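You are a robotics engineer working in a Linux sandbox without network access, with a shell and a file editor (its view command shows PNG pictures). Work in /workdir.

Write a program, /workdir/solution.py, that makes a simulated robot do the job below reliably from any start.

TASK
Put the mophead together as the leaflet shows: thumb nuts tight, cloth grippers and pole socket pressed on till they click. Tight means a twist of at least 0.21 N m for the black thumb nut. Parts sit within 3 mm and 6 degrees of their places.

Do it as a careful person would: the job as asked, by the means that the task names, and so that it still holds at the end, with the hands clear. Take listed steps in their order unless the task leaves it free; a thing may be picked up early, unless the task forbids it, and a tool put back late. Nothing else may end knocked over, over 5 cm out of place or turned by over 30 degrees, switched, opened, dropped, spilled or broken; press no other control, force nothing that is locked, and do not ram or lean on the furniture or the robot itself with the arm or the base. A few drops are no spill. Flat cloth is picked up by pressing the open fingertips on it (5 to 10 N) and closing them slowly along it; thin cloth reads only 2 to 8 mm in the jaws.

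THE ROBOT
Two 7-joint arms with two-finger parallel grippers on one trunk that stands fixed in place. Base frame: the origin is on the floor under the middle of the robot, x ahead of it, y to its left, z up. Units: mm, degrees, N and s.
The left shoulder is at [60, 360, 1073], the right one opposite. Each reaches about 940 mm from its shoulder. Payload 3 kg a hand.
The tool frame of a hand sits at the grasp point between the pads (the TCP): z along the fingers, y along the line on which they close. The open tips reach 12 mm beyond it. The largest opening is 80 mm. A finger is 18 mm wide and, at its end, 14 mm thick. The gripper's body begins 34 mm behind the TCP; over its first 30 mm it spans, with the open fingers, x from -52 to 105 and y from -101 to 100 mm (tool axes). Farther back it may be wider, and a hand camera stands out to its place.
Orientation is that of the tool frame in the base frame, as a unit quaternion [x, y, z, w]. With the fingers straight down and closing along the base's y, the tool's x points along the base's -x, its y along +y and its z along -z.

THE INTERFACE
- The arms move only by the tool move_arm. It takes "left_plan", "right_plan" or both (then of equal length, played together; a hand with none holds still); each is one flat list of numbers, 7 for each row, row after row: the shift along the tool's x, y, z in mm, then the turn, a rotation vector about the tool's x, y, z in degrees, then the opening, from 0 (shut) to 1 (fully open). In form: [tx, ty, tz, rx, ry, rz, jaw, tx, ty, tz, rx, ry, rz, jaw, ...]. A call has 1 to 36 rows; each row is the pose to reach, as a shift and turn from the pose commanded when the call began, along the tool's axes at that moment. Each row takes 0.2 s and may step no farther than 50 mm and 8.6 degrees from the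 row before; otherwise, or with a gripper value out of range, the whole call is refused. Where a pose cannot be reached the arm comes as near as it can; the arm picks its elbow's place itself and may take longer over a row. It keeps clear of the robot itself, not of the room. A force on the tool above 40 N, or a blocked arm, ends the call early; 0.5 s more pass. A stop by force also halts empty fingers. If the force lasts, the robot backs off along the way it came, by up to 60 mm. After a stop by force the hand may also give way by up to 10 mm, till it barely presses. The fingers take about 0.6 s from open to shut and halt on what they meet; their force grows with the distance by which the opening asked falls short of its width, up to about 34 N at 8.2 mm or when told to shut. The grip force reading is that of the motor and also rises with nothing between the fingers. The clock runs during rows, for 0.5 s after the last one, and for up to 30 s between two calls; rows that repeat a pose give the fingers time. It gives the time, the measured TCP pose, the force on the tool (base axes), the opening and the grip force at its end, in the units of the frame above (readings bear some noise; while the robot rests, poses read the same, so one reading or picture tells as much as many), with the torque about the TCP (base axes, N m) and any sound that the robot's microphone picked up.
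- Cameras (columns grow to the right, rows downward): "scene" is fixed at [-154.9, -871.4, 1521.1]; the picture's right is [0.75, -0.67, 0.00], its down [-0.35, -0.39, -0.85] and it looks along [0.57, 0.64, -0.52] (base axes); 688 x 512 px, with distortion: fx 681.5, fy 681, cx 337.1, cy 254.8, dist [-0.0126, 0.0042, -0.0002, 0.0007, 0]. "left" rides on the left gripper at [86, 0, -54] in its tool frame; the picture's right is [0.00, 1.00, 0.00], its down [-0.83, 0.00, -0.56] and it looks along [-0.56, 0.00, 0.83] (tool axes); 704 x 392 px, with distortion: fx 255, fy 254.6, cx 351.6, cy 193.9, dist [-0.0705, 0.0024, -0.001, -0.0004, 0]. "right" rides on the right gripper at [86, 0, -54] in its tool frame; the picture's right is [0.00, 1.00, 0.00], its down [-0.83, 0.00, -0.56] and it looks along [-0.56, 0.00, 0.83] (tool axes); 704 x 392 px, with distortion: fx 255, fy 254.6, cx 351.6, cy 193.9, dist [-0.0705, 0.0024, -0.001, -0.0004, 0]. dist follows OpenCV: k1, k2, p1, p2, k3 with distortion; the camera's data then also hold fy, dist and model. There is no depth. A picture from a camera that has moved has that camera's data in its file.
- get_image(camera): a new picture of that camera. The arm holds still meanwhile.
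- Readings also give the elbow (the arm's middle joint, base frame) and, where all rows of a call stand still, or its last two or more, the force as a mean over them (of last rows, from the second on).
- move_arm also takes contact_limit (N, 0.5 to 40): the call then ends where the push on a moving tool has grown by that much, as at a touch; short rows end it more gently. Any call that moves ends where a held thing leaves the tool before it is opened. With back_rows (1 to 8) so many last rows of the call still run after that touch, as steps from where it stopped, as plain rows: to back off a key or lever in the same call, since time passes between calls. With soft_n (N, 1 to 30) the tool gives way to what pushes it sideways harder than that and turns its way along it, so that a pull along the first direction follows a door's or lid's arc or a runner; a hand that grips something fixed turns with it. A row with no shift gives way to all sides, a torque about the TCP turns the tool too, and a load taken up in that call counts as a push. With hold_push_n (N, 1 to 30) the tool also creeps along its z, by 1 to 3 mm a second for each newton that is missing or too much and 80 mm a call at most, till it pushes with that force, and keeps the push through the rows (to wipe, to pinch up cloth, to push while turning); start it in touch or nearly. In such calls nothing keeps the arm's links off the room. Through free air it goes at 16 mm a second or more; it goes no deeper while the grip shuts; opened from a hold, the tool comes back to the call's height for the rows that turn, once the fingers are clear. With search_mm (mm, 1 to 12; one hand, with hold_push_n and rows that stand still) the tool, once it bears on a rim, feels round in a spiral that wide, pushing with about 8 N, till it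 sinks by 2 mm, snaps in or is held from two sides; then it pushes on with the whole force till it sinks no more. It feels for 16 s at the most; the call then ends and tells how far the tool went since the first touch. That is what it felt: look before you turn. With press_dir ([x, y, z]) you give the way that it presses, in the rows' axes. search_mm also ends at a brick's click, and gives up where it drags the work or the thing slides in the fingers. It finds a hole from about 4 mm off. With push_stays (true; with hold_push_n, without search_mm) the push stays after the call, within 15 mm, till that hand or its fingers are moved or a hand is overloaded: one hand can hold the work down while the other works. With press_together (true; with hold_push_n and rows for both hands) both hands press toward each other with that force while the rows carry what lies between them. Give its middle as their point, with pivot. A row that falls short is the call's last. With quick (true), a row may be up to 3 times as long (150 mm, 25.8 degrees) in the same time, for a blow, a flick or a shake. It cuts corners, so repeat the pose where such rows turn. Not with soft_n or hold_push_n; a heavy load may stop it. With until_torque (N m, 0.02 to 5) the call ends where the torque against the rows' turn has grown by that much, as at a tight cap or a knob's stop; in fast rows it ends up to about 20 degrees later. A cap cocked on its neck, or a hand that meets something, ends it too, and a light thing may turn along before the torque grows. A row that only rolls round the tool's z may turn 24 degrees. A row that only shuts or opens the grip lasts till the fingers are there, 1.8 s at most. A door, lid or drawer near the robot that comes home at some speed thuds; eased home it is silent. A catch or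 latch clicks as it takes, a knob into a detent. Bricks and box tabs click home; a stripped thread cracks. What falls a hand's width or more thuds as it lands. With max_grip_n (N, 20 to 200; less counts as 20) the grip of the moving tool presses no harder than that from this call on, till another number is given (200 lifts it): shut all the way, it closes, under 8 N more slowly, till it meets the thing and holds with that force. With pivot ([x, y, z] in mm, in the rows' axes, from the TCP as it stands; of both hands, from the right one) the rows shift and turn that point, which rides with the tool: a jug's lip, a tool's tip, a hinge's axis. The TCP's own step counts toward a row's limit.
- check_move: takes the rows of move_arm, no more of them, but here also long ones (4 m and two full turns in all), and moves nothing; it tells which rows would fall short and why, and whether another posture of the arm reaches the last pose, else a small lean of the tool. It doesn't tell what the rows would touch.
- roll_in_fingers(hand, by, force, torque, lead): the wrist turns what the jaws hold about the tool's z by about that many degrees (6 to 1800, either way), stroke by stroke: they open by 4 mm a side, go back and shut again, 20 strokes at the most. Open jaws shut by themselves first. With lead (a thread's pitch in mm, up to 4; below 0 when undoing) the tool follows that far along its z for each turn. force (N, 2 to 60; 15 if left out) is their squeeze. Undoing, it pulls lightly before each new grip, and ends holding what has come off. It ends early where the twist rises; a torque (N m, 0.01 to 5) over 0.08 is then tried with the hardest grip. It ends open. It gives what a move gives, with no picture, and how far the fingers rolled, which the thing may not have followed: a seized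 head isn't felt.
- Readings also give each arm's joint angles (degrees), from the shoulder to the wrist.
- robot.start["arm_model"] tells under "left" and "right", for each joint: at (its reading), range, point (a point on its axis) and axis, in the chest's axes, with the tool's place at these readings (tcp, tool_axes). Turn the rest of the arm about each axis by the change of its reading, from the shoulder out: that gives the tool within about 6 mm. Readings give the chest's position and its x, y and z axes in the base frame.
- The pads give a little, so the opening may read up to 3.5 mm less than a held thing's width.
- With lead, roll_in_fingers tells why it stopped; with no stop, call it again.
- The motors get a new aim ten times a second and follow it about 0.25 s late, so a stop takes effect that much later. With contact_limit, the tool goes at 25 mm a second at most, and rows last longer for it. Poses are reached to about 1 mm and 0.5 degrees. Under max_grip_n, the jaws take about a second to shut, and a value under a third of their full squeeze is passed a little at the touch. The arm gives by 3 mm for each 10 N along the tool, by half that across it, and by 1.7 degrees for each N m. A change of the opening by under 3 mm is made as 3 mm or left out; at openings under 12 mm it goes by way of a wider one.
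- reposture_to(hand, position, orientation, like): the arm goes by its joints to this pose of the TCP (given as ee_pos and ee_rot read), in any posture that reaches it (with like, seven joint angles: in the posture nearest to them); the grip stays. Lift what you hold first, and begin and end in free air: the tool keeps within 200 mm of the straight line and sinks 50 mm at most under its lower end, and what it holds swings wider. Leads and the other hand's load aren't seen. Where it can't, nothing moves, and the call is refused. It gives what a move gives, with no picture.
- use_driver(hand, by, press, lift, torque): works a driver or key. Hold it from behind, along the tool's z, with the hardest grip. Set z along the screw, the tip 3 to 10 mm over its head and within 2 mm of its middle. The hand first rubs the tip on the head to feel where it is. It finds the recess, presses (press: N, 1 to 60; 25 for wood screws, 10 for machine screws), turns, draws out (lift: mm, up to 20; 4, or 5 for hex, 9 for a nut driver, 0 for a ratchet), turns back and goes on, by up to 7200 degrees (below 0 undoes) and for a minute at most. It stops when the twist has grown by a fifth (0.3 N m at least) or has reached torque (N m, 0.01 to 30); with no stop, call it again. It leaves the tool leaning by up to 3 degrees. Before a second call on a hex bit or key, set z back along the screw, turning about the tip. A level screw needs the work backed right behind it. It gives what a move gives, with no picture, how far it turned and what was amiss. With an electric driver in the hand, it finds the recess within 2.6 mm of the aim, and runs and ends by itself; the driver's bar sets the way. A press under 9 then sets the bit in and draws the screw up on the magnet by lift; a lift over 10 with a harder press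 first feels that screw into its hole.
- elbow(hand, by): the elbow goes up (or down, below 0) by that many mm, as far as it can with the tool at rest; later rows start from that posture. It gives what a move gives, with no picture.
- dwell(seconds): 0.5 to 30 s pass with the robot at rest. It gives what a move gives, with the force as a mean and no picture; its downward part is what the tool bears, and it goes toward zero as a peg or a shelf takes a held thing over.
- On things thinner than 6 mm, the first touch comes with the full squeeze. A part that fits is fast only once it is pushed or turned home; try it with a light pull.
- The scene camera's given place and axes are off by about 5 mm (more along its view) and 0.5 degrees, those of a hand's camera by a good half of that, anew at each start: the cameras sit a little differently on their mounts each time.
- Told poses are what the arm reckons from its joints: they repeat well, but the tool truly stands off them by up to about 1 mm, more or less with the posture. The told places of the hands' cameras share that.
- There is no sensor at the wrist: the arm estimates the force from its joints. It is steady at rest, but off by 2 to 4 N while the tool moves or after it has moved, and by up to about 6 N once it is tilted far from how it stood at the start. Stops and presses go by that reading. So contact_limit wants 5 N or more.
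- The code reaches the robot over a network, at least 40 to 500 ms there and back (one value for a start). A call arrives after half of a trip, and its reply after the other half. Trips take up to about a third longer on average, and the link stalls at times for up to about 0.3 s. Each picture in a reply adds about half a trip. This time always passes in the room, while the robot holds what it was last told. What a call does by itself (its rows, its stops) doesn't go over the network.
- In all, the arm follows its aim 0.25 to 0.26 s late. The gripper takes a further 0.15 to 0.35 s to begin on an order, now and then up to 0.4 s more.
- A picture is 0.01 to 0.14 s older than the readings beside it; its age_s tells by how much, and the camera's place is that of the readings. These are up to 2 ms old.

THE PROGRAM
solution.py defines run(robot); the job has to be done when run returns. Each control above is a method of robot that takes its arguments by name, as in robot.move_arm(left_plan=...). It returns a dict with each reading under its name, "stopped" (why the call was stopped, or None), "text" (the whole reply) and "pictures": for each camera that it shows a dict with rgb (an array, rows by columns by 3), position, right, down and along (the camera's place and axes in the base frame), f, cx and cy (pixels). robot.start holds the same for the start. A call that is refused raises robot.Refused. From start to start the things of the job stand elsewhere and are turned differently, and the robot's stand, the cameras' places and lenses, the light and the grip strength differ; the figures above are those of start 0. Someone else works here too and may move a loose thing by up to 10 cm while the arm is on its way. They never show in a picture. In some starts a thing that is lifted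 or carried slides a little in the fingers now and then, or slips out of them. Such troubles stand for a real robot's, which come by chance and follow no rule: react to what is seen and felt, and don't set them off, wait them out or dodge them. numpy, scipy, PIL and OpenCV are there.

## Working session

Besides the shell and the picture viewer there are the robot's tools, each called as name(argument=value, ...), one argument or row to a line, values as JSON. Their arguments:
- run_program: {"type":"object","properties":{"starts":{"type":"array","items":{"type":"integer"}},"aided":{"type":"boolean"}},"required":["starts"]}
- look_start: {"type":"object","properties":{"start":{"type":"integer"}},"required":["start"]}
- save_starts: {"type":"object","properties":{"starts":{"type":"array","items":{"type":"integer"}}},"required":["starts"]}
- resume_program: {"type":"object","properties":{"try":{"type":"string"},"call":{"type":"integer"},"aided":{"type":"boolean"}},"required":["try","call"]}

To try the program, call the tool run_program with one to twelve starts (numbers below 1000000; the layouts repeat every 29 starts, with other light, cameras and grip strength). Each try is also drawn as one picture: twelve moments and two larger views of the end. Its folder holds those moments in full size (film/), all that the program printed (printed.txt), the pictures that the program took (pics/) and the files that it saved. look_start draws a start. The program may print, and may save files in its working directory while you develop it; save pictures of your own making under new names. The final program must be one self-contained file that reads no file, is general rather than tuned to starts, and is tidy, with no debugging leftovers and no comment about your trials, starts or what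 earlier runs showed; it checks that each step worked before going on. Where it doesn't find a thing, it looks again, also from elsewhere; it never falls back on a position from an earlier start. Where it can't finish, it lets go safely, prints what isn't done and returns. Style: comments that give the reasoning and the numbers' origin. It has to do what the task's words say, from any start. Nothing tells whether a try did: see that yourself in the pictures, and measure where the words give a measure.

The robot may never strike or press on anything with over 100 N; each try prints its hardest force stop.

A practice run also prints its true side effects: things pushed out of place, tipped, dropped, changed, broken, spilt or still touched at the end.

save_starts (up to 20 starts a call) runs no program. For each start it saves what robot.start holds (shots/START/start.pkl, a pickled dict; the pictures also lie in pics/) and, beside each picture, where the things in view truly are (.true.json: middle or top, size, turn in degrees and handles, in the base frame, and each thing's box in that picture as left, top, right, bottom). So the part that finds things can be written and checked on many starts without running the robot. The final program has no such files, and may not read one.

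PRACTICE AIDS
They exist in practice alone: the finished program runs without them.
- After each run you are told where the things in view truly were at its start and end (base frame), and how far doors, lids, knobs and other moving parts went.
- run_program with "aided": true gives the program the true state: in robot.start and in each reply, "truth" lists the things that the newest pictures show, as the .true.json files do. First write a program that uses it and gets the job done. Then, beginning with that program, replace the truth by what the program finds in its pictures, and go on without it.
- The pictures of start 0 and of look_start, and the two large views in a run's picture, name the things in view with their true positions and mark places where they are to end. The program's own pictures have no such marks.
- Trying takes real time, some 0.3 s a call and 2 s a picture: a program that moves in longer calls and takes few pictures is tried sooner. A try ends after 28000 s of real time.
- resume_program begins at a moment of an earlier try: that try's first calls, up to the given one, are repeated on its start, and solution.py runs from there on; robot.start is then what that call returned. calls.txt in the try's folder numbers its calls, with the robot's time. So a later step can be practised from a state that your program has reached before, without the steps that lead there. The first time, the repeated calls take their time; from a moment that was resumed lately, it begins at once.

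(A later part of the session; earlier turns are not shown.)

```bash
cd /workdir; ls; wc -l src/*.py; cp -r src src_032; cat build.sh; cat src/a_geometry.py
```

```text
build.sh
dev
pics
runs
shots
solution.py
src
src_019
src_020
src_022
src_025
src_026
src_027
start0
  260 src/a_geometry.py
  202 src/b_vision.py
  284 src/c_find.py
  181 src/d_motion.py
  212 src/e_plan.py
  558 src/f_job.py
 1697 total
#!/bin/bash
cd /workdir
if [ "$1" = final ]; then cat src/[a-z]_*.py > solution.py; else cat src/[a-z]_*.py dev/harness.py > solution.py; fi
python -c "import ast;ast.parse(open('solution.py').read())"
"""Puts the mophead together in the leaflet's order: four cloth grippers pressed into the frame, the swivel post,
the keeper plate, two thumb nuts screwed tight, the marker ring, and the pole socket pressed on with its ribs up.

Every part has a shape, which is fitted to the edges in the hand cameras' pictures: from high up to find the part,
from near by to take it, in the jaws to aim it, and in its seat to check the step. The last millimetres go by feel.
Whatever does not go as planned raises Trouble; the robot then looks over the bench anew and takes the step up again.
"""

import collections
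import contextlib
import functools
import itertools

import cv2
import numpy as np
from scipy.spatial import ConvexHull
from scipy.spatial.transform import Rotation

BENCH = 740.0  # height of the bench top
UP = np.array([0.0, 0.0, 1.0])
HANDS = ("left", "right")
SIDE = {"left": 1, "right": -1}  # the sign of y on a hand's own side


# ---------------------------------------------------------------------------
# Poses: 4 x 4 matrices in mm, angles in degrees
# ---------------------------------------------------------------------------

def spin(vector):
    """The rotation matrix of a rotation vector."""
    return Rotation.from_rotvec(np.array(vector, float), degrees=True).as_matrix()


def spin_of(matrix):
    """The rotation vector of a rotation matrix."""
    return Rotation.from_matrix(matrix).as_rotvec(degrees=True)


def pose(position=(0, 0, 0), rotation=np.eye(3)):
    matrix = np.eye(4)
    matrix[:3, :3], matrix[:3, 3] = rotation, position
    return matrix


def place(matrix, points):
    """Points given in a pose's own axes, as seen from outside."""
    return np.asarray(points, float) @ matrix[:3, :3].T + matrix[:3, 3]


def shifted(matrix, by):
    return pose(matrix[:3, 3] + by, matrix[:3, :3])


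def turned(matrix, yaw):
    """A pose turned about its own z."""
    return matrix @ pose(rotation=spin(UP * yaw))


def heading(vector):
    return np.degrees(np.arctan2(vector[1], vector[0]))


def wrap(angle):
    return (angle + 180) % 360 - 180


def angle_between(a, b):
    return np.degrees(np.arctan2(np.linalg.norm(np.cross(a, b)), a @ b))


def gap(a, b):
    """The level distance between two points."""
    return float(np.hypot(a[0] - b[0], a[1] - b[1]))


def best_first(choices):
    """Sorts tuples that begin with their merit."""
    return sorted(choices, key=lambda choice: -choice[0])


# ---------------------------------------------------------------------------
# Shapes: each thing is a few convex solids. The same shapes tell what a
# picture ought to show and how near the hand comes to a thing.
# ---------------------------------------------------------------------------

# Colours of faces that look up, read off the pictures as (brightness, blueness): see View. The bench is (1, 0)
# in full light and darker near things. Blueness does not change in a shadow, so it carries most edges.
BENCH_COLOUR = (0.8, 0.0)
BLUE, DEEP_BLUE, BORE = (0.52, 1.1), (0.17, 0.28), (0.12, 0.45)
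WHITE, BLACK, SHADE = (1.1, 0.3), (0.25, 0.1), (0.13, 0.1)
YELLOW, DEEP_YELLOW, BRASS, WOOD = (0.72, -1.5), (0.3, -0.5), (0.45, -0.9), (0.72, -0.78)
UNKNOWN = (np.nan, np.nan)  # hides what lies behind it and gives no edges itself


class Solid:
    """The convex hull of some points, with its faces and edges."""

    def __init__(self, points, colour):
        self.points, self.colour = np.array(points, float), np.array(colour)
        hull = ConvexHull(self.points)
        self.planes, face = np.unique(hull.equations.round(5) + 0.0, axis=0, return_inverse=True)
        face = face.ravel()
        edges = np.array([(*np.delete(corners, k), face[i], face[j])
                          for i, (corners, others) in enumerate(zip(hull.simplices, hull.neighbors))
                          for k, j in enumerate(others) if j > i and face[i] != face[j]])
        self.ends, self.sides = self.points[edges[:, :2]], edges[:, 2:]
        normals = self.planes[self.sides, :3]
        self.sharp = np.sum(normals[:, 0] * normals[:, 1], axis=1) < 0.5  # folds by over 60 degrees
        self.middle = (self.points.min(axis=0) + self.points.max(axis=0)) / 2
        self.radius = np.linalg.norm(self.points - self.middle, axis=1).max()
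        wire = np.concatenate([np.linspace(a, b, int(np.linalg.norm(b - a) / 6) + 2) for a, b in self.ends])
        self.wire = wire[np.unique((wire / 4).round(), axis=0, return_index=True)[1]]  # points along its edges

    def hit(self, eye, rays):
        """The unit rays from eye that meet the solid: their numbers, lengths and the faces' normals."""
        to = self.middle - eye
        near = np.flatnonzero(to @ to - np.maximum(rays @ to, 0) ** 2 < self.radius ** 2)
        slope = rays[near] @ self.planes[:, :3].T + 1e-12
        length = -(self.planes[:, :3] @ eye + self.planes[:, 3]) / slope
        enters = np.where(slope < 0, length, -np.inf)
        first = enters.max(axis=1)
        met = (first > 0) & (first < np.where(slope > 0, length, np.inf).min(axis=1))
        return near[met], first[met], self.planes[enters[met].argmax(axis=1), :3]

    def seen_edges(self, eye, spacing):
        """Points and directions along the outline and the sharp folds that face the eye."""
        facing = (self.planes[:, :3] @ eye + self.planes[:, 3] > 0)[self.sides]
        ends = self.ends[(facing[:, 0] != facing[:, 1]) | (facing[:, 0] & self.sharp)]
        along = ends[:, 1] - ends[:, 0]
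        length = np.linalg.norm(along, axis=1)
        run = np.cumsum(length)
        at = np.arange(spacing / 2, length.sum(), spacing)
        edge = np.searchsorted(run, at)
        way = along[edge] / length[edge, None]
        return ends[edge, 1] - way * (run[edge] - at)[:, None], way

    def distance(self, points):
        """How far points lie outside (a little too short near corners, which errs on the safe side)."""
        return (points @ self.planes[:, :3].T + self.planes[:, 3]).max(axis=-1)


def slab(half_x, half_y, corner, low, high, colour, at=(0, 0), bevel=(0, 0)):
    """An upright block with rounded corners; bevel takes its lower and upper rim off."""
    layers = [(low, bevel[0]), (low + bevel[0], 0), (high - bevel[1], 0), (high, bevel[1])]
    points = []
    for z, cut in dict.fromkeys(layers):
        for angle in np.radians(np.arange(7.5, 360, 15) if corner else np.arange(45, 360, 90)):
            c, s = np.cos(angle), np.sin(angle)
            points.append((at[0] + np.sign(c) * (half_x - corner) + (corner - cut) * c,
                           at[1] + np.sign(s) * (half_y - corner) + (corner - cut) * s, z))
    return Solid(points, colour)


def drum(radius, low, high, colour, at=(0, 0), bevel=(0, 0)):
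    return slab(radius, radius, radius, low, high, colour, at, bevel)


def mouth(radius, z, colour, at=(0, 0), layer=1):
    """A hole or a mark, as a thin coloured disc on a face."""
    return drum(radius, z - 0.03 * layer, z + 0.03 * layer, colour, at)


def box(x, y, z, colour=UNKNOWN):
    return Solid(list(itertools.product(x, y, z)), colour)


# The parts, measured in close pictures. Each has its origin in its middle and z up as it is mounted,
# except the frame, whose origin lies on the bench. x is the long way of frame, plate and the post's pins.
HOLES = [(u, v) for u in (-103, 103) for v in (-26, 26)]
STUDS = [(-48, 0), (48, 0)]
SHAPES = {
    "frame": [slab(133, 48, 10, 0, 6, SHADE), slab(135.4, 50.3, 13, 6, 14.7, BLUE, bevel=(1.5, 0.8)),
              slab(63.8, 21, 0, 14.7, 28.5, BLUE),
              slab(13.55, 13.55, 0, 28, 28.53, DEEP_BLUE), slab(25.6, 5.5, 0, 28, 28.56, DEEP_BLUE),
              *[mouth(10.8, 14.7, SHADE, at) for at in HOLES],
              *[drum(3, 28.5, 48, UNKNOWN, at) for at in STUDS]],
    "cloth gripper": [drum(14.7, -1.7, 7.7, WHITE, bevel=(1.2, 0)), drum(10, -8, -1.7, WHITE)],
    "post": [slab(12.7, 12.7, 1.4, -28, -15, BLACK, bevel=(0.8, 0.8)), drum(8.8, -15, 28, BLACK, bevel=(0, 2.3)),
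             Solid(drum(4.8, -24, 24, BLACK).points[:, ::-1] - (0, 0, 20.5), BLACK)],
    "plate": [slab(64.1, 21, 3.7, -4, 4, WHITE, bevel=(0.7, 0.7)),
              *[mouth(radius, z, (0.4, 0), at) for z in (-4, 4)
                for radius, at in [(9.6, (0, 0)), (3.4, STUDS[0]), (3.4, STUDS[1])]]],
    "rest": [box((-50, 50), (-12, 12), (-6, 6), WOOD)],  # the wooden block that the plate comes on
    "nut": [drum(14.2, -6, 6, BLACK, bevel=(0.8, 1)), mouth(5.1, 6, BRASS), mouth(2.9, 6, SHADE, layer=2)],
    "ring": [drum(14.9, -6, 6, YELLOW, bevel=(0.5, 0.5)), *[mouth(9.6, z, DEEP_YELLOW) for z in (-6, 6)]],
    "socket": [drum(14, -35, 35, BLUE, bevel=(0.5, 0.5)), mouth(9.3, -35, BORE), mouth(10.6, 35, BORE)],
}

# The gripper's body, the bracket behind it and the camera on its stalk, in the tool's axes: the
# maker's outer measures, with the undersides (34, 45 and 49 mm behind the TCP) found by touch.
PALM = [box((-32, 32), (-101, 101), (-100, -34)), box((-52, -30), (-35, 35), (-110, -45))]
CAMERA_BODY = [box((62, 106), (-20, 20), (-90, -48)), box((30, 64), (-12, 12), (-110, -62))]
WRIST = [box((-55, 55), (-55, 55), (-330, -100))]


@functools.lru_cache(maxsize=64)
def fingers(opening):
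    """Two pads, 18 mm wide and 14 mm thick, with the links that lead outward and back from them."""
    solids = []
    for side in (-1, 1):
        y = side * (opening / 2 + np.array([-0.5, 14.5, 6, 14, 30]))
        solids.append(box((-9.5, 9.5), y[:2], (-10, 12.3)))
        solids.append(Solid([(x, *yz) for x in (-10.5, 10.5) for yz in
                             [(y[2], -8), (y[1], -4), (y[4], -22), (y[4], -36), (y[3], -36)]], UNKNOWN))
    return solids


class Thing:
    """A shape at a pose."""

    def __init__(self, kind, at, solids=None):
        self.kind, self.at = kind, at
        self.solids = SHAPES[kind] if solids is None else solids

    @property
    def middle(self):
        return self.at[:3, 3]

    @property
    def axis(self):
        return self.at[:3, 2]

    @property
    def tilt(self):
        return angle_between(self.axis, UP)

    @property
    def upright(self):
        return self.tilt < 6

    @property
    def leans(self):
        return 6 <= self.tilt <= 174

    @property
    def yaw(self):
        """The way that its axis leans, or else its long way."""
        return heading(self.axis if self.leans and self.kind != "plate" else self.at[:3, 0])

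    @property
    def bottom(self):
        return self.corners()[:, 2].min()

    @property
    def top(self):
        return self.corners()[:, 2].max()

    def corners(self):
        return place(self.at, np.concatenate([solid.points for solid in self.solids]))

    def wire(self):
        return place(self.at, np.concatenate([solid.wire for solid in self.solids]))

    def within(self, outer):
        """The same thing, where its pose was given in the axes of an outer pose."""
        return Thing(self.kind, outer @ self.at, self.solids)

    def distance(self, points):
        own = place(np.linalg.inv(self.at), points)
        return np.min([solid.distance(own) for solid in self.solids], axis=0)
```

```bash
cd /workdir; cat src/b_vision.py
```

```text
# ---------------------------------------------------------------------------
# Seeing: a shape is drawn into a picture and its pose is fitted to the edges there
# ---------------------------------------------------------------------------

def told_pose(picture):
    """A camera's pose as the robot tells it; its axes are the picture's right, down and along."""
    axes = np.array([picture["right"], picture["down"], picture["along"]], float).T
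    return pose(picture["position"], Rotation.from_matrix(axes).as_matrix())


class Camera:
    """A hand's camera: where it is said to sit on the tool, and how far it truly sits off that."""

    def __init__(self, picture, tool):
        self.seat = np.linalg.inv(tool) @ told_pose(picture)
        self.error = np.eye(4)


class View:
    """One picture of a hand's camera, with its colours taken relative to the bench's."""

    def __init__(self, picture, camera, opening, load=None):
        self.camera, self.told = camera, told_pose(picture)
        self.tool = self.told @ np.linalg.inv(camera.seat)
        self.hand = Thing("hand", self.tool, PALM[:1] + fingers(round(opening, 1)))
        self.lens = np.array([[picture["f"], 0, picture["cx"]],
                              [0, picture.get("fy", picture["f"]), picture["cy"]], [0, 0, 1]], float)
        self.dist = np.array(picture.get("dist", np.zeros(5)), float)
        rgb = cv2.GaussianBlur(np.asarray(picture["rgb"], np.float32), (0, 0), 0.8)  # against the grain
        self.size = np.array(rgb.shape[1::-1])
        rgb /= self.bench_colour(rgb, [load.within(self.tool)] if load else [])
        self.image = np.dstack([rgb.mean(axis=2), 2.5 * (rgb[..., 2] - rgb[..., 0])])

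    @property
    def at(self):
        return self.told @ self.camera.error

    @property
    def eye(self):
        return self.at[:3, 3]

    def bench_colour(self, rgb, held):
        """The bench is the largest bright area in front of the robot; the exposure follows the view."""
        pixels = np.mgrid[4:self.size[0]:8, 4:self.size[1]:8].reshape(2, -1).T
        rays = self.rays(pixels)
        spots = self.onto(rays, BENCH)
        free = self.draw(rays, held)[1] < 0
        ahead = free & (rays[:, 2] < 0) & (np.abs(spots[:, 0] - 520) < 220) & (np.abs(spots[:, 1] - 50) < 330)
        chosen = pixels[ahead if ahead.sum() > 150 else free]
        colours = rgb[chosen[:, 1], chosen[:, 0]]
        light = colours[:, :2].sum(axis=1)
        return np.median(colours[light > 0.75 * np.percentile(light, 85)], axis=0)

    def project(self, points, at=None):
        """The pixels of points; those behind the camera or far out of its field land off the picture."""
        q = place(np.linalg.inv(self.at if at is None else at), points)
        depth = np.maximum(q[..., 2], np.hypot(q[..., 0], q[..., 1]) / 2.2 + 1e-6)
        x, y = q[..., 0] / depth, q[..., 1] / depth
        k1, k2, p1, p2, k3 = self.dist
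        r = x * x + y * y
        scale = 1 + r * (k1 + r * (k2 + r * k3))
        bent = np.stack([x * scale + 2 * p1 * x * y + p2 * (r + 2 * x * x),
                         y * scale + 2 * p2 * x * y + p1 * (r + 2 * y * y)], axis=-1)
        return bent * np.diag(self.lens)[:2] + self.lens[:2, 2]

    def rays(self, pixels):
        flat = cv2.undistortPointsIter(np.array(pixels, float).reshape(-1, 1, 2), self.lens, self.dist,
                                       None, None, (cv2.TERM_CRITERIA_COUNT, 20, 0)).reshape(-1, 2)
        rays = np.c_[flat, np.ones(len(flat))] @ self.at[:3, :3].T
        return rays / np.linalg.norm(rays, axis=1, keepdims=True)

    def onto(self, rays, height):
        """Where rays meet a level plane."""
        return self.eye + rays * ((height - self.eye[2]) / np.minimum(rays[:, 2:], -1e-3))

    def inside(self, pixels, margin=3):
        return np.all((pixels >= margin) & (pixels <= self.size - 1 - margin), axis=-1)

    def read(self, pixels):
        """The colours at pixels, which may lie between whole ones."""
        image, at = self.image, np.clip(pixels, 0, self.size - 1.001)
        x, y = at[..., 0].astype(int), at[..., 1].astype(int)
        a, b = at[..., :1] - x[..., None], at[..., 1:] - y[..., None]
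        return ((image[y, x] * (1 - a) + image[y, x + 1] * a) * (1 - b)
                + (image[y + 1, x] * (1 - a) + image[y + 1, x + 1] * a) * b)

    def draw(self, rays, things, bare=False):
        """The colour that each ray ought to show, and the number of the solid it meets (-1: the bench)."""
        colours, solid_met = np.tile(BENCH_COLOUR, (len(rays), 1)), np.full(len(rays), -1)
        nearest, number = np.full(len(rays), np.inf), 0
        for thing in things if bare else [*things, self.hand]:
            eye, own_rays = place(np.linalg.inv(thing.at), self.eye), rays @ thing.at[:3, :3]
            # The light comes from above; but the top of a held part lies in the hand's shadow.
            on_top = -0.15 if np.linalg.norm(thing.middle - self.tool[:3, 3]) < 35 else 0.35
            for solid in thing.solids:
                met, length, normals = solid.hit(eye, own_rays)
                front = length < nearest[met]
                met = met[front]
                light = 0.65 + on_top * np.clip(normals[front] @ thing.at[2, :3], 0, 1)
                colours[met], solid_met[met], nearest[met] = light[:, None] * solid.colour, number, length[front]
                number += 1
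        return colours, solid_met


class Edges:
    """The edges that a thing ought to show in a view, each with the step in colour across it.

    With bare, those that the hand hides or that lie off the picture count too.
    """

    def __init__(self, view, thing, others, bare=False):
        eye = place(np.linalg.inv(thing.at), view.eye)
        spacing = 2.5 * np.linalg.norm(eye) / view.lens[0, 0]  # a point every 2.5 px
        pieces = [solid.seen_edges(eye, spacing) for solid in thing.solids]
        owner = np.concatenate([np.full(len(piece[0]), i) for i, piece in enumerate(pieces)])
        points, ways = (np.concatenate(column) for column in zip(*pieces))
        pixels = view.project(place(thing.at, points))
        along = view.project(place(thing.at, points + 0.1 * ways)) - pixels
        across = along[:, ::-1] * (1, -1) / (np.linalg.norm(along, axis=1, keepdims=True) + 1e-9)
        # Two pixels to either side: nearer edges than that run together in the blur.
        colours, solid = view.draw(view.rays(np.r_[pixels - 2 * across, pixels + 2 * across]), [thing, *others], bare)
        before, after = np.split(colours, 2)
        step = np.nan_to_num(after - before)
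        contrast = np.linalg.norm(step, axis=1)
        keep = (solid.reshape(2, -1) == owner).any(axis=0) & (contrast > 0.25) & (view.inside(pixels, 5) | bare)
        self.view, self.points, self.pixels, self.across = view, points[keep], pixels[keep], across[keep]
        self.step = step[keep] / contrast[keep, None] ** 2
        self.trust = np.minimum(contrast[keep] / 0.7, 1)

    def strength(self, pixels, pick=slice(None)):
        """How much of its expected step each edge shows at pixels (one row of them to an edge)."""
        across = self.across[pick, None]
        change = self.view.read(pixels + across) - self.view.read(pixels - across)
        return np.sum(change * self.step[pick, None], axis=-1) / 0.5  # 2 px hold half of a blurred step

    def best_shift(self, radius):
        """The shift in the picture, within so many pixels, at which most edges are met; and their share."""
        pick = slice(None, None, len(self.points) // 90 + 1)
        shifts = np.mgrid[-radius:radius + 0.1:1.5, -radius:radius + 0.1:1.5].reshape(2, -1).T
        met = np.clip(self.strength(self.pixels[pick, None] + shifts, pick), -0.3, 0.6).mean(axis=0) / 0.6
        return shifts[met.argmax()], met.max()

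    def match(self, reach, shift=0.0):
        """Looks across each edge for its step: the pixels where it lies, and a weight (0: not found)."""
        offsets = np.arange(-reach - 0.5, reach + 0.6, 0.5)
        start = self.pixels + shift
        profile = self.strength(start[:, None] + offsets[:, None] * self.across[:, None])
        left, middle, right = profile[:, :-2], profile[:, 1:-1], profile[:, 2:]
        peak = (middle >= left) & (middle > right) & (middle > 0.25)
        merit = np.where(peak, np.minimum(middle, 1) * (1 - 0.5 * (offsets[1:-1] / reach) ** 2), 0)
        best = np.arange(len(start)), merit.argmax(axis=1)
        bend = np.minimum(left[best] - 2 * middle[best] + right[best], -1e-6)
        offset = offsets[1:-1][best[1]] + np.clip(0.25 * (left[best] - right[best]) / bend, -0.25, 0.25)
        weight = np.where(peak[best], np.minimum(middle[best], 1) * self.trust, 0)
        return start + offset[:, None] * self.across, weight


def fit(views, thing, others, play, search=0, calibrate=False):
    """Moves a thing to where its edges are seen. Gives the share of its edges found, and their number.

    play is how far the thing may lie from its present pose, in mm along and degrees about the base's axes, and
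    search how many pixels off it may appear. With calibrate, the mounting error of the views' camera is found too
    (a few mm, under half a degree). A thing that is there shows 0.7 to 1 of its edges; the frame from very near
    shows 0.55 and a part in the jaws' shadow 0.35. Chance gives up to 0.25. The callers' limits lie in between.
    """
    camera, start, start_error = views[0].camera, thing.at, views[0].camera.error
    eyes = {view: view.at for view in views}
    spread = np.r_[play, [3, 3, 5, 0.3, 0.3, 0.3] if calibrate else np.zeros(6)]
    free = np.flatnonzero(spread)

    def poses(units):
        change = np.zeros(12)
        change[free] = units * spread[free]
        return (pose(start[:3, 3] + change[:3], spin(change[3:6]) @ start[:3, :3]),
                pose(change[6:9], spin(change[9:])))

    def misses(units):
        at, error = poses(units)
        return np.concatenate([np.sum((e.view.project(place(at, e.points), eyes[e.view] @ error) - pixels)
                                      * e.across, axis=1) for e, (pixels, _) in zip(edges, found)])

    units = np.zeros(len(free))
    for stage, reach in enumerate((4, 3, 2, 1.5)):
        edges = [e for e in (Edges(view, thing, others) for view in views) if len(e.points) >= 8]
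        if not edges:
            return 0.0, 0
        found = [e.match(reach, e.best_shift(search)[0] if search and stage == 0 else 0.0) for e in edges]
        weight = np.concatenate([w for _, w in found])
        for turn in range(4):
            miss = misses(units)
            slopes = np.array([misses(units + 1e-3 * unit) - miss for unit in np.eye(len(free))]) / 1e-3
            # Edges are good to about 0.3 px, but neighbours err alike, so each counts as 1 px.
            firm = weight if stage == turn == 0 else weight / (1 + (miss * 3 / reach) ** 2)
            if len(free):
                units = units - np.linalg.solve((slopes * firm) @ slopes.T + np.eye(len(free)),
                                                (slopes * firm) @ miss + units)
        thing.at, error = poses(units)
        camera.error = start_error @ error
    trust = np.concatenate([e.trust for e in edges])
    return float(trust[(weight > 0) & (np.abs(misses(units)) < 1.2)].sum() / trust.sum()), len(trust)
```

```bash
cd /workdir; cat src/c_find.py
```

```text
# ---------------------------------------------------------------------------
# Finding: the parts, the leaflet and whatever else stands about
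# ---------------------------------------------------------------------------

UPRIGHT, LYING = np.eye(3), spin((0, 90, 0))
# How each kind lies on the bench: its turn, the height of its origin, and the yaws to try.
RESTS = {
    "frame": [(UPRIGHT, 0, range(0, 180, 5))],
    "cloth gripper": [(UPRIGHT, 8, [0])],
    "post": [(UPRIGHT, 28, range(0, 180, 15))],
    "plate": [(UPRIGHT, 16, range(0, 180, 6))],  # on its wooden rest, which is 12 mm high
    "rest": [(UPRIGHT, 6, range(0, 180, 6))],
    "nut": [(UPRIGHT, 6, [0])],
    "ring": [(UPRIGHT, 6, [0])],
    "socket": [(LYING, 14, range(0, 180, 12)), (UPRIGHT, 35, [0])],
}
# The tilts at which each kind can come to rest, from its shape.
TILTS = {"cloth gripper": (0, 58, 90, 180), "post": (0, 95.5), "plate": (0,), "nut": (0, 90, 180),
         "ring": (0, 90), "socket": (0, 90, 180)}
MAIN_COLOUR = {"frame": BLUE, "cloth gripper": WHITE, "post": BLACK, "plate": WHITE, "nut": BLACK,
               "ring": YELLOW, "socket": BLUE, "rest": WOOD}
WORKSPACE = ((200, 880), (-460, 560))  # x and y of the bench that the two hands can reach


def likeness(colours, colour):
    """1 where colours are this colour in some light, falling to 0 at 0.3 from it."""
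    colour = np.array(colour)
    light = np.clip(colours @ colour / (colour @ colour), 0.6, 1.25)
    return np.clip(1 - np.linalg.norm(colours - light[..., None] * colour, axis=-1) / 0.3, 0, 1)


def hidden(view, things, colour=UNKNOWN):
    """A mask of the picture: what the hand and these things cover (or could show that colour), with a 4 px rim."""
    grid = np.mgrid[0:view.size[1]:3, 0:view.size[0]:3][::-1]
    colours, solid = view.draw(view.rays(grid.reshape(2, -1).T + 1), things)
    met = (solid >= 0) & (likeness(colours, colour) != 0)
    met = cv2.dilate(met.reshape(grid.shape[1:]).astype(np.uint8), np.ones((3, 3), np.uint8))
    return met.repeat(3, axis=0).repeat(3, axis=1)[:view.size[1], :view.size[0]] > 0


def look_up(view, image, points, outside=0):
    """An image's values where points appear in the view."""
    pixels = view.project(points)
    x, y = np.moveaxis(np.clip(pixels.round().astype(int), 0, view.size - 1), -1, 0)
    return np.where(view.inside(pixels), image[y, x], outside)


def level_grid(area, step, height):
    x, y = np.meshgrid(np.arange(*area[0], step), np.arange(*area[1], step), indexing="ij")
    return np.dstack([x, y, np.full(x.shape, float(height))])


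def blobs(view, kind, rest, mask):
    """Poses at which a patch of the kind's colour and outline stands out from what is around it."""
    turn, height, yaws = rest
    grid = level_grid(WORKSPACE, 2, BENCH + height + 10 * (kind == "frame"))  # the frame's blue begins over its foot
    seen = look_up(view, likeness(view.image, MAIN_COLOUR[kind]) * ~mask, grid).astype(np.float32)
    responses = []
    for yaw in yaws:
        outline = Thing(kind, pose(rotation=spin(UP * yaw) @ turn)).corners()[:, 1::-1] / 2
        half = int(np.abs(outline).max()) + 5
        inner = cv2.fillConvexPoly(np.zeros((2 * half + 1,) * 2, np.float32),
                                   cv2.convexHull((outline + half).round().astype(np.int32)), 1)
        rim = cv2.dilate(inner, np.ones((7, 7), np.uint8)) - inner
        responses.append(cv2.filter2D(seen, -1, inner / inner.sum() - rim / rim.sum()))
    best, which = np.max(responses, axis=0), np.argmax(responses, axis=0)
    found = []
    while best.max() > 0.2 and len(found) < 8:
        cell = np.unravel_index(best.argmax(), best.shape)
        found.append(pose((*grid[cell][:2], BENCH + height), spin(UP * yaws[which[cell]]) @ turn))
        best[np.linalg.norm(grid - grid[cell], axis=2) < 1.5 * half + 8] = 0
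    return found


def colour_share(view, thing, others):
    """The share of a thing's picture that has its main colour."""
    pixels = view.project(thing.corners())
    low, high = pixels.min(axis=0), pixels.max(axis=0)
    pixels = low + np.mgrid[0:1:24j, 0:1:24j].reshape(2, -1).T * (high - low)
    pixels = pixels[view.inside(pixels)]
    if not len(pixels):
        return 0.0
    main = [i for i, solid in enumerate(thing.solids) if tuple(solid.colour) == MAIN_COLOUR[thing.kind]]
    own = np.isin(view.draw(view.rays(pixels), [thing, *others])[1], main)
    return float(np.mean(likeness(view.read(pixels[own]), MAIN_COLOUR[thing.kind]) > 0.3)) if own.any() else 0.0


def star_depth(view, thing):
    """How much darker the middle of a cloth gripper's top is than its rim, where the star's rays end."""
    circle = np.array([(np.cos(a), np.sin(a), 0) for a in np.radians(np.arange(0, 360, 15))])
    middle, rim = (view.read(view.project(place(thing.at, circle * r + UP * 8)))[:, 0] for r in (1, 9))
    return 1 - middle.mean() / np.percentile(rim, 75)


def level_play(thing, shift, yaw):
    """The play of a thing that rests on something level; a round one that stands has no yaw to find."""
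    has_yaw = thing.kind in ("frame", "post", "plate", "rest") or thing.leans
    return [shift, shift, 0, 0, 0, yaw * has_yaw]


def find(view, kind, others, solids=None):
    """The things of a kind that a view shows, each with its score: edges, colour and enough of it in sight."""
    mask = hidden(view, others)
    found = []
    for rest in RESTS[kind]:
        for at in blobs(view, kind, rest, mask):
            scale = view.lens[0, 0] / np.linalg.norm(at[:3, 3] - view.eye)  # px to the mm
            # A standing post leans away in the picture, which hides its yaw from the blob search.
            tall = rest[1] > 20
            guesses = [Thing(kind, pose(at[:3, 3], spin(UP * yaw) @ rest[0])) for yaw in rest[2]] if tall \
                else [Thing(kind, at, solids)]
            search = (22 if tall else 6) * scale
            edges = [Edges(view, guess, others) for guess in guesses]
            thing = guesses[np.argmax([e.best_shift(search)[1] if len(e.points) > 15 else -1 for e in edges])]
            share, count = fit([view], thing, others, level_play(thing, 15, 10), search=search)
            whole = len(Edges(view, thing, [], bare=True).points)
            score = share * min(colour_share(view, thing, others) / 0.7, 1) * min(count / (0.7 * whole + 1), 1)
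            if kind == "cloth gripper" and star_depth(view, thing) < 0.08:
                score = 0  # a plain white cap, or a gripper on its back
            found.append((score, thing))
    return found


def rests_so(views, part, others):
    """Fits a part to all views, and tells whether they agree that it rests as it was thought to."""
    share, _ = fit(views, part, others, level_play(part, 4, 4))
    free = Thing(part.kind, part.at)
    fit(views, free, others, [4, 4, 4, 10, 10, 10])  # from far off, this is good to 5 degrees and 2 mm
    return share > 0.6 and angle_between(free.axis, part.axis) < 8 and abs(free.middle[2] - part.middle[2]) < 4


def stray_spots(views, kind, things, area, bench):
    """Points over the bench where the views agree on a kind's colour that no known thing accounts for.

    Yields each with its score, the surest first.
    """
    ground = level_grid(area, 4, BENCH).reshape(-1, 3)
    points = np.concatenate([ground[inset(bench, ground) > 0] + UP * height for height in range(6, 60, 6)])
    votes = []
    for view in views:
        seen = likeness(view.image, MAIN_COLOUR[kind]) * ~hidden(view, things, MAIN_COLOUR[kind])
        seen = cv2.GaussianBlur(seen, (0, 0), 4 * view.lens[0, 0] / (view.eye[2] - BENCH))  # over 4 mm
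        votes.append(look_up(view, np.where(hidden(view, []), np.nan, seen), points, np.nan))
    score = np.nansum(votes, axis=0) / (np.isfinite(votes).sum(axis=0) + 0.5)
    reach = np.linalg.norm(Thing(kind, pose()).corners(), axis=1).max() + 10
    while score.max(initial=0) > 0.1:
        best, spot = score.max(), points[score.argmax()]
        taken = np.linalg.norm(points - spot, axis=1) < reach
        for _ in range(5):  # on to the middle of the patch
            near = np.linalg.norm(points - spot, axis=1) < reach
            spot = np.average(points[near], axis=0, weights=score[near] ** 4)
        yield best, spot
        score[taken | near] = 0


def settled(part, floor=BENCH):
    """How a part comes to lie that is let go on a level: it tips over its lowest point into its nearest rest."""
    corners = part.corners()
    foot, side = corners[corners[:, 2].argmin()], np.cross(UP, part.axis)
    tilt = min(TILTS[part.kind], key=lambda tilt: abs(tilt - part.tilt))
    turn = spin(side / (np.linalg.norm(side) + 1e-9) * (tilt - part.tilt))
    part = Thing(part.kind, pose(foot + turn @ (part.middle - foot), turn @ part.at[:3, :3]))
    return Thing(part.kind, shifted(part.at, UP * (floor - part.bottom)))


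def find_fallen(views, kind, others, spot):
    """The part that close views show at about a spot, however it has come to lie; and its score."""
    def tried(tilts):
        for tilt in tilts:
            yaws = range(0, 360 if tilt % 180 else 180, 20 if kind in ("post", "plate") else 30)
            for yaw in yaws if tilt % 180 or kind in ("post", "plate") else [0]:
                part = Thing(kind, pose(spot, spin(UP * yaw) @ spin((tilt, 0, 0))))
                fit(views, part, others, [8, 8, 8, 15, 15, 15], search=20)
                share, count = fit(views, part, others, [3, 3, 3, 10, 10, 10])
                colour = np.mean([colour_share(view, part, others) for view in views])
                if part.bottom > BENCH - 4:
                    score = share * min(colour / 0.6, 1) * min(count / 100, 1)
                    yield (score - 0.5) * count, score, part  # each edge counts for or against the pose

    found = best_first([*tried(TILTS[kind]), (-np.inf, 0, None)])
    if found[0][1] < 0.8:  # it may lean on something; plate and ring are alike from both sides
        found = best_first([*found, *tried(range(25, 90 if kind in ("plate", "ring") else 180, 25))])
    _, score, part = found[0]
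    slack = 10 if kind in ("cloth gripper", "nut", "ring") else 6  # a small part's tilt is harder to see
    if part and min(abs(tilt - part.tilt) for tilt in TILTS[kind]) < slack:
        level = settled(part, BENCH if part.bottom < BENCH + 3 else part.bottom)
        part.at = pose((*part.middle[:2], level.middle[2]), level.at[:3, :3])
    return score, part


def bore_radius(view, socket):
    """The radius of the socket's bore at the end that faces the camera: there its dark gives way to the wall."""
    end = socket.middle + 35 * socket.axis * np.sign(socket.axis @ (view.eye - socket.middle))
    radii = np.arange(7.5, 12.6, 0.1)
    ways = np.array([spin(socket.axis * angle) @ socket.at[:3, 0] for angle in range(0, 360, 10)])
    circles = view.project(end + radii[:, None, None] * ways)
    shifts = np.mgrid[-4:4.1:0.5, -4:4.1:0.5].reshape(2, -1).T  # px: the socket's place is good to about 2 mm
    light = view.read(circles + shifts[:, None, None]).sum(axis=-1).mean(axis=-1)
    return radii[4:-4][np.argmax((light[:, 8:] - light[:, :-8]).max(axis=0))]


LEAFLET_LEAN = 36.0  # from upright, measured in pictures


def leaflet_at(foot, yaw):
    """The leaflet as a wedge, 265 mm high and wider than it is, whose face rises from a point of its foot."""
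    back = 265 * np.tan(np.radians(LEAFLET_LEAN))
    wedge = [(x, y, z) for y in (-330, 330) for x, z in ((0, 0), (back, 265), (back + 20, 0))]
    return Thing("leaflet", pose(foot, spin(UP * yaw)), [Solid(wedge, (1.0, 0.14))])


def find_leaflet(views, frame):
    """The leaflet stands behind the frame. Its print lines up in all views only on its true plane."""
    prints = []
    for view in views:
        light = view.image[..., 0]
        detail = cv2.GaussianBlur(light, (0, 0), 1.5) - cv2.GaussianBlur(light, (0, 0), 6)
        prints.append(np.where(hidden(view, [frame]), np.nan, detail))
    face = level_grid(((10, 120), (-170, 170)), 5, 0).reshape(-1, 3) @ spin((0, LEAFLET_LEAN - 90, 0)).T

    def agreement(x, yaw):
        points = place(pose((x, frame.middle[1], BENCH), spin(UP * yaw)), face)
        seen = np.array([look_up(view, image, points, np.nan) for view, image in zip(views, prints)])
        count, seen = np.isfinite(seen).sum(axis=0), np.nan_to_num(seen)
        power = np.sum(seen ** 2, axis=0)
        return np.sum(seen.sum(axis=0) ** 2 - power) / (np.sum(power * np.maximum(count - 1, 0)) + 1)

    x, yaw = max(itertools.product(frame.middle[0] + np.arange(60, 330, 4), range(-9, 10, 3)),
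                 key=lambda guess: agreement(*guess))
    x, yaw = max(itertools.product(x + np.arange(-4, 5), yaw + np.arange(-3, 4)),
                 key=lambda guess: agreement(*guess))
    return leaflet_at((x, frame.middle[1], BENCH), yaw)


def bare_bench(view):
    """A mask of the picture: the bench itself, which is smooth, bright and of no hue, and the tape on it."""
    light, hue = np.moveaxis(cv2.GaussianBlur(view.image, (0, 0), 1.0), -1, 0)
    slope = cv2.blur(np.hypot(*np.gradient(light)), (3, 3))
    bare = (light > 0.6) & (np.abs(hue) < 0.11) & (slope < 0.016)
    tape = cv2.dilate(((light > 0.62) & (hue < -0.6)).astype(np.uint8), np.ones((11, 11), np.uint8))
    return cv2.morphologyEx(tape | bare, cv2.MORPH_OPEN, np.ones((7, 7), np.uint8)) > 0


def find_clutter(views, things, leaflet):
    """Points that other things on the bench fill: the views do not see past them to the bare bench.

    Over a broad thing they cannot, however low it is, so there the points over 40 mm are doubtful.
    Gives the sure points, the doubtful ones, and the corners of the bench as far as it was seen.
    """
    # Each pixel votes: -1 for empty, 1 for filled, 0 where the hand or a known thing is in the way.
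    ballots = [np.where(hidden(view, things), 0, np.where(bare_bench(view), -1, 1)) for view in views]

    def votes(points):
        cast = np.array([look_up(view, ballot, points) for view, ballot in zip(views, ballots)])
        return np.sum(cast > 0, axis=0), np.sum(cast < 0, axis=0)

    ground = level_grid(WORKSPACE, 5, BENCH)
    before_leaflet = leaflet.distance(ground + UP) > 12
    filled, empty = votes(ground)
    _, patch = cv2.connectedComponents(((empty > filled) & before_leaflet).astype(np.uint8))
    bare = ground[patch == 1 + np.bincount(patch.ravel())[1:].argmax()][:, :2]
    bench = cv2.convexHull(np.r_[bare, bare + (100, 0)].astype(np.float32))  # it goes on under what stands at the back
    standing = (inset(bench, ground) > 8) & before_leaflet & (filled >= 2)
    for thing in things:
        standing &= thing.distance(ground + UP * 8) > 12
    layers = {}
    for height in (4, 16, 28, 40, 52, 66, 82, 100, 120):
        filled, empty = votes(ground + UP * height)
        standing &= filled >= 2 * empty
        standing = cv2.morphologyEx(standing.astype(np.uint8), cv2.MORPH_OPEN, np.ones((3, 3), np.uint8)) > 0
        layers[height + 8] = standing.copy()  # up to the next layer, about
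    _, patch, sizes, _ = cv2.connectedComponentsWithStats(layers[12].astype(np.uint8))
    broad = sizes[patch, 2:4].max(axis=-1) * 5 > 70  # mm: more than any bottle, cup or round part
    sure, doubtful = ([ground[layer & ((broad & (height > 40)) == doubt)] + UP * height
                       for height, layer in layers.items()] for doubt in (False, True))
    return np.concatenate(sure), np.concatenate(doubtful), bench


def inset(outline, points):
    """How far points lie inside an outline on the bench."""
    spots = np.reshape(points, (-1, 3))[:, :2]
    return np.reshape([cv2.pointPolygonTest(outline, tuple(spot), True) for spot in spots], np.shape(points)[:-1])
```

```bash
cd /workdir; cat src/d_motion.py
```

```text
# ---------------------------------------------------------------------------
# Moving. A stance is a hand's place as five numbers: x, y, z, yaw and pitch. At pitch 0 the fingers
# point down and the camera looks along the yaw; a pitch over 0 swings the fingers forward and the camera
# down. The yaw counts on past 180 degrees, so that a move never winds the wrist into its stop.
# ---------------------------------------------------------------------------

class Trouble(Exception):
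    """Something did not go as planned; a new look and a new try may mend it."""


def tool_at(stance):
    return pose(stance[:3], spin(UP * stance[3]) @ spin((0, -stance[4], 0)) @ np.diag([-1, 1, -1]))


def stance_of(tool, near_yaw):
    yaw = near_yaw + wrap(heading(tool[:3, 1]) - 90 - near_yaw)
    ahead, _, up = spin(UP * -yaw) @ tool[:3, 2]
    return np.array([*tool[:3, 3], yaw, np.degrees(np.arctan2(ahead, -up))])


def stance_for(at, grip, near_yaw):
    """The stance that gives a part the pose at, when grip is its pose in the tool's axes."""
    stance = stance_of(at @ np.linalg.inv(grip), near_yaw)
    stance[:3] += at[:3, 3] - place(tool_at(stance), grip[:3, 3])
    return stance


def raised(stance, by):
    return stance + (0, 0, by, 0, 0)


class Arm:
    """One arm, with its camera and what it holds."""

    def __init__(self, robot, name):
        self.robot, self.name, self.side = robot, name, SIDE[name]
        self.shoulder = np.array([60.0, 360 * self.side, 1073])
        self.park = np.array([400, 520 * self.side, 1040, 0, 0], float)  # high up, out of the other arm's way
        self.reading = robot.start
        self.camera = Camera(robot.start["pictures"][name], self.tool)
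        self.opening = 80.0
        self.load = None  # the part in the jaws, with its pose in the tool's axes
        self.lost_at = []  # the way that the hand went while a part last slipped out of them
        self.clicks = 0  # how many have been heard in its moves
        self.aim = self.tool  # the pose last commanded, from which the rows of the next call count
        self.stance = stance_of(self.aim, self.easy_yaw(self.aim[:3, 3]))

    @property
    def tool(self):
        return pose(self.reading[self.name + "_ee_pos"],
                    Rotation.from_quat(self.reading[self.name + "_ee_rot"]).as_matrix())

    @property
    def width(self):
        return self.reading[self.name + "_width"]

    def easy_yaw(self, position):
        """The yaw at which the last joint stands in the middle of its range."""
        return heading(position[:3] - self.shoulder) - 45 * self.side

    def stance_at(self, position, yaw, pitch=0):
        """The stance with that yaw, wound the way that is easiest on the wrist."""
        easy = self.easy_yaw(position)
        return np.array([*position, easy + wrap(yaw - easy), pitch])

    def strain(self, stance):
        """0 for an easy stance, 1 near the end of a joint's range. The lengths are those of the arm's model."""
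        along = tool_at(stance)[:3, 2]
        out = stance[:3] - 207 * along - self.shoulder
        aside = out - (out @ along) * along
        span = np.linalg.norm(out - 88 * aside / np.linalg.norm(aside))  # from the shoulder to the sixth joint
        outward = 90 - angle_between(along, out * (1, 1, 0))
        return max((span - 470) / 236, (300 - span) / 90,  # the elbow allows 201 to 719 mm
                   outward / 55,  # the sixth joint ends soon after, as the fingers point away from the shoulder
                   abs(stance[3] - self.easy_yaw(stance)) / 150)  # the last one turns 164 degrees either way

    def rows(self, stances):
        steps = [np.linalg.inv(self.aim) @ tool_at(stance) for stance in stances]
        return {self.name + "_plan": [float(number) for step in steps
                                      for number in (*step[:3, 3], *spin_of(step[:3, :3]), self.opening / 80)]}

    def still_rows(self, count):
        return {self.name + "_plan": [0, 0, 0, 0, 0, 0, float(self.opening / 80)] * count}

    def reaches(self, stances):
        """Asks the robot whether the hand can go through these stances, from where it is."""
        path = [self.stance]
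        for stance in stances:
            path += list(np.linspace(path[-1], stance, int(np.abs(stance - path[-1])[3:].max() / 60) + 2)[1:])
        try:
            return "fall short" not in self.robot.check_move(**self.rows(path[1:]))["text"]
        except self.robot.Refused:
            return False

    def take_stock(self):
        """After a stop or a push, the pose commanded is about the one measured."""
        self.aim = self.tool
        self.stance = stance_of(self.aim, self.stance[3])

    def order(self, rows, stance=None, **options):
        """Runs rows that end at a stance, or else stand still. Tells whether the hand was stopped."""
        start = self.tool[:3, 3]
        try:
            self.reading = self.robot.move_arm(**rows, **options)
        except self.robot.Refused as refusal:
            raise Trouble(f"the {self.name} arm refused a move: {refusal}") from refusal
        if stance is not None:
            self.stance, self.aim = stance, tool_at(stance)
        stopped = self.reading["stopped"] or ""
        if stopped or "hold_push_n" in options:
            self.take_stock()
        self.clicks += sum(line.startswith("heard") and ("snap" in line or "click" in line)
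                           for line in self.reading["text"].splitlines())
        if self.load and (self.width < 4 or "left the tool" in stopped):
            kind, self.load, self.lost_at = self.load.kind, None, np.linspace(start, self.tool[:3, 3], 5)
            raise Trouble(f"the {kind} slipped out of the {self.name} hand")
        return bool(stopped)

    def move(self, to, step=45, turn=7, **options):
        """Moves in a straight line, by rows of step mm and turn degrees (the robot allows 50 and 8.6).

        Tells whether the hand was stopped.
        """
        askew = np.linalg.norm(spin_of(tool_at(self.stance)[:3, :3].T @ self.aim[:3, :3]))
        count = max(np.linalg.norm((to - self.stance)[:3]) / step,
                    np.linalg.norm((to - self.stance)[3:]) / max(turn - askew, 1), 1)
        path = np.linspace(self.stance, to, int(np.ceil(count)) + 1)[1:]
        return any(self.order(self.rows([*part, part[-1]]), part[-1], **options)
                   for part in np.array_split(path, (len(path) - 1) // 24 + 1))  # a call turns under 180 degrees

    def miss(self, stance):
        """How far the hand, as measured, falls short of a stance."""
        return stance - stance_of(self.tool, stance[3])

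    def go(self, to, **options):
        """A move through free air, which has to arrive."""
        for _ in range(3):
            if self.move(to, **options):
                raise Trouble(f"the {self.name} hand was stopped on its way: {self.reading['stopped']}")
            if np.abs(self.miss(to)).max() < 3:  # poses are reached to about 1 mm
                return
            self.take_stock()
        raise Trouble(f"the {self.name} hand does not reach {to[:3].round()}")

    def settle(self, to):
        """Takes out some of the last millimetre that friction in the joints leaves."""
        for _ in range(2):
            if np.abs(self.miss(to) * (1, 1, 0.5, 0.5, 0.5)).max() > 0.5:
                self.move(self.stance + self.miss(to), step=10)

    def lower(self, by):
        """Goes straight down and stops at a touch (the force reading is off by up to 4 N in a move)."""
        return self.move(raised(self.stance, -by), step=3, contact_limit=7)

    def push(self, by, force):
        """Pushes straight down, so slowly that a part that snaps in is not run hard into its stop."""
        return self.move(raised(self.stance, -by), step=1, contact_limit=force)

    def bear_down(self, force, rows=3, **options):
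        """Keeps a force straight down, whichever way the hand points."""
        self.order(self.still_rows(rows), hold_push_n=force, press_dir=[float(v) for v in -self.aim[2, :3]], **options)

    def raise_elbow(self):
        """The elbow drifts down and inward over many moves. With the hand parked it can stand 1390 mm high."""
        if self.reading[self.name + "_elbow"][2] < 1370:
            with contextlib.suppress(self.robot.Refused):
                self.reading = self.robot.elbow(hand=self.name, by=150)

    def grip(self, opening):
        self.opening = min(opening, 80)
        self.order(self.still_rows(1))

    def let_go(self):
        self.load = None
        self.grip(self.width + 11)  # the pads give by up to 3.5 mm

    def look(self):
        picture = self.robot.get_image(camera=self.name)["pictures"][self.name]
        return View(picture, self.camera, self.width, self.load)
```

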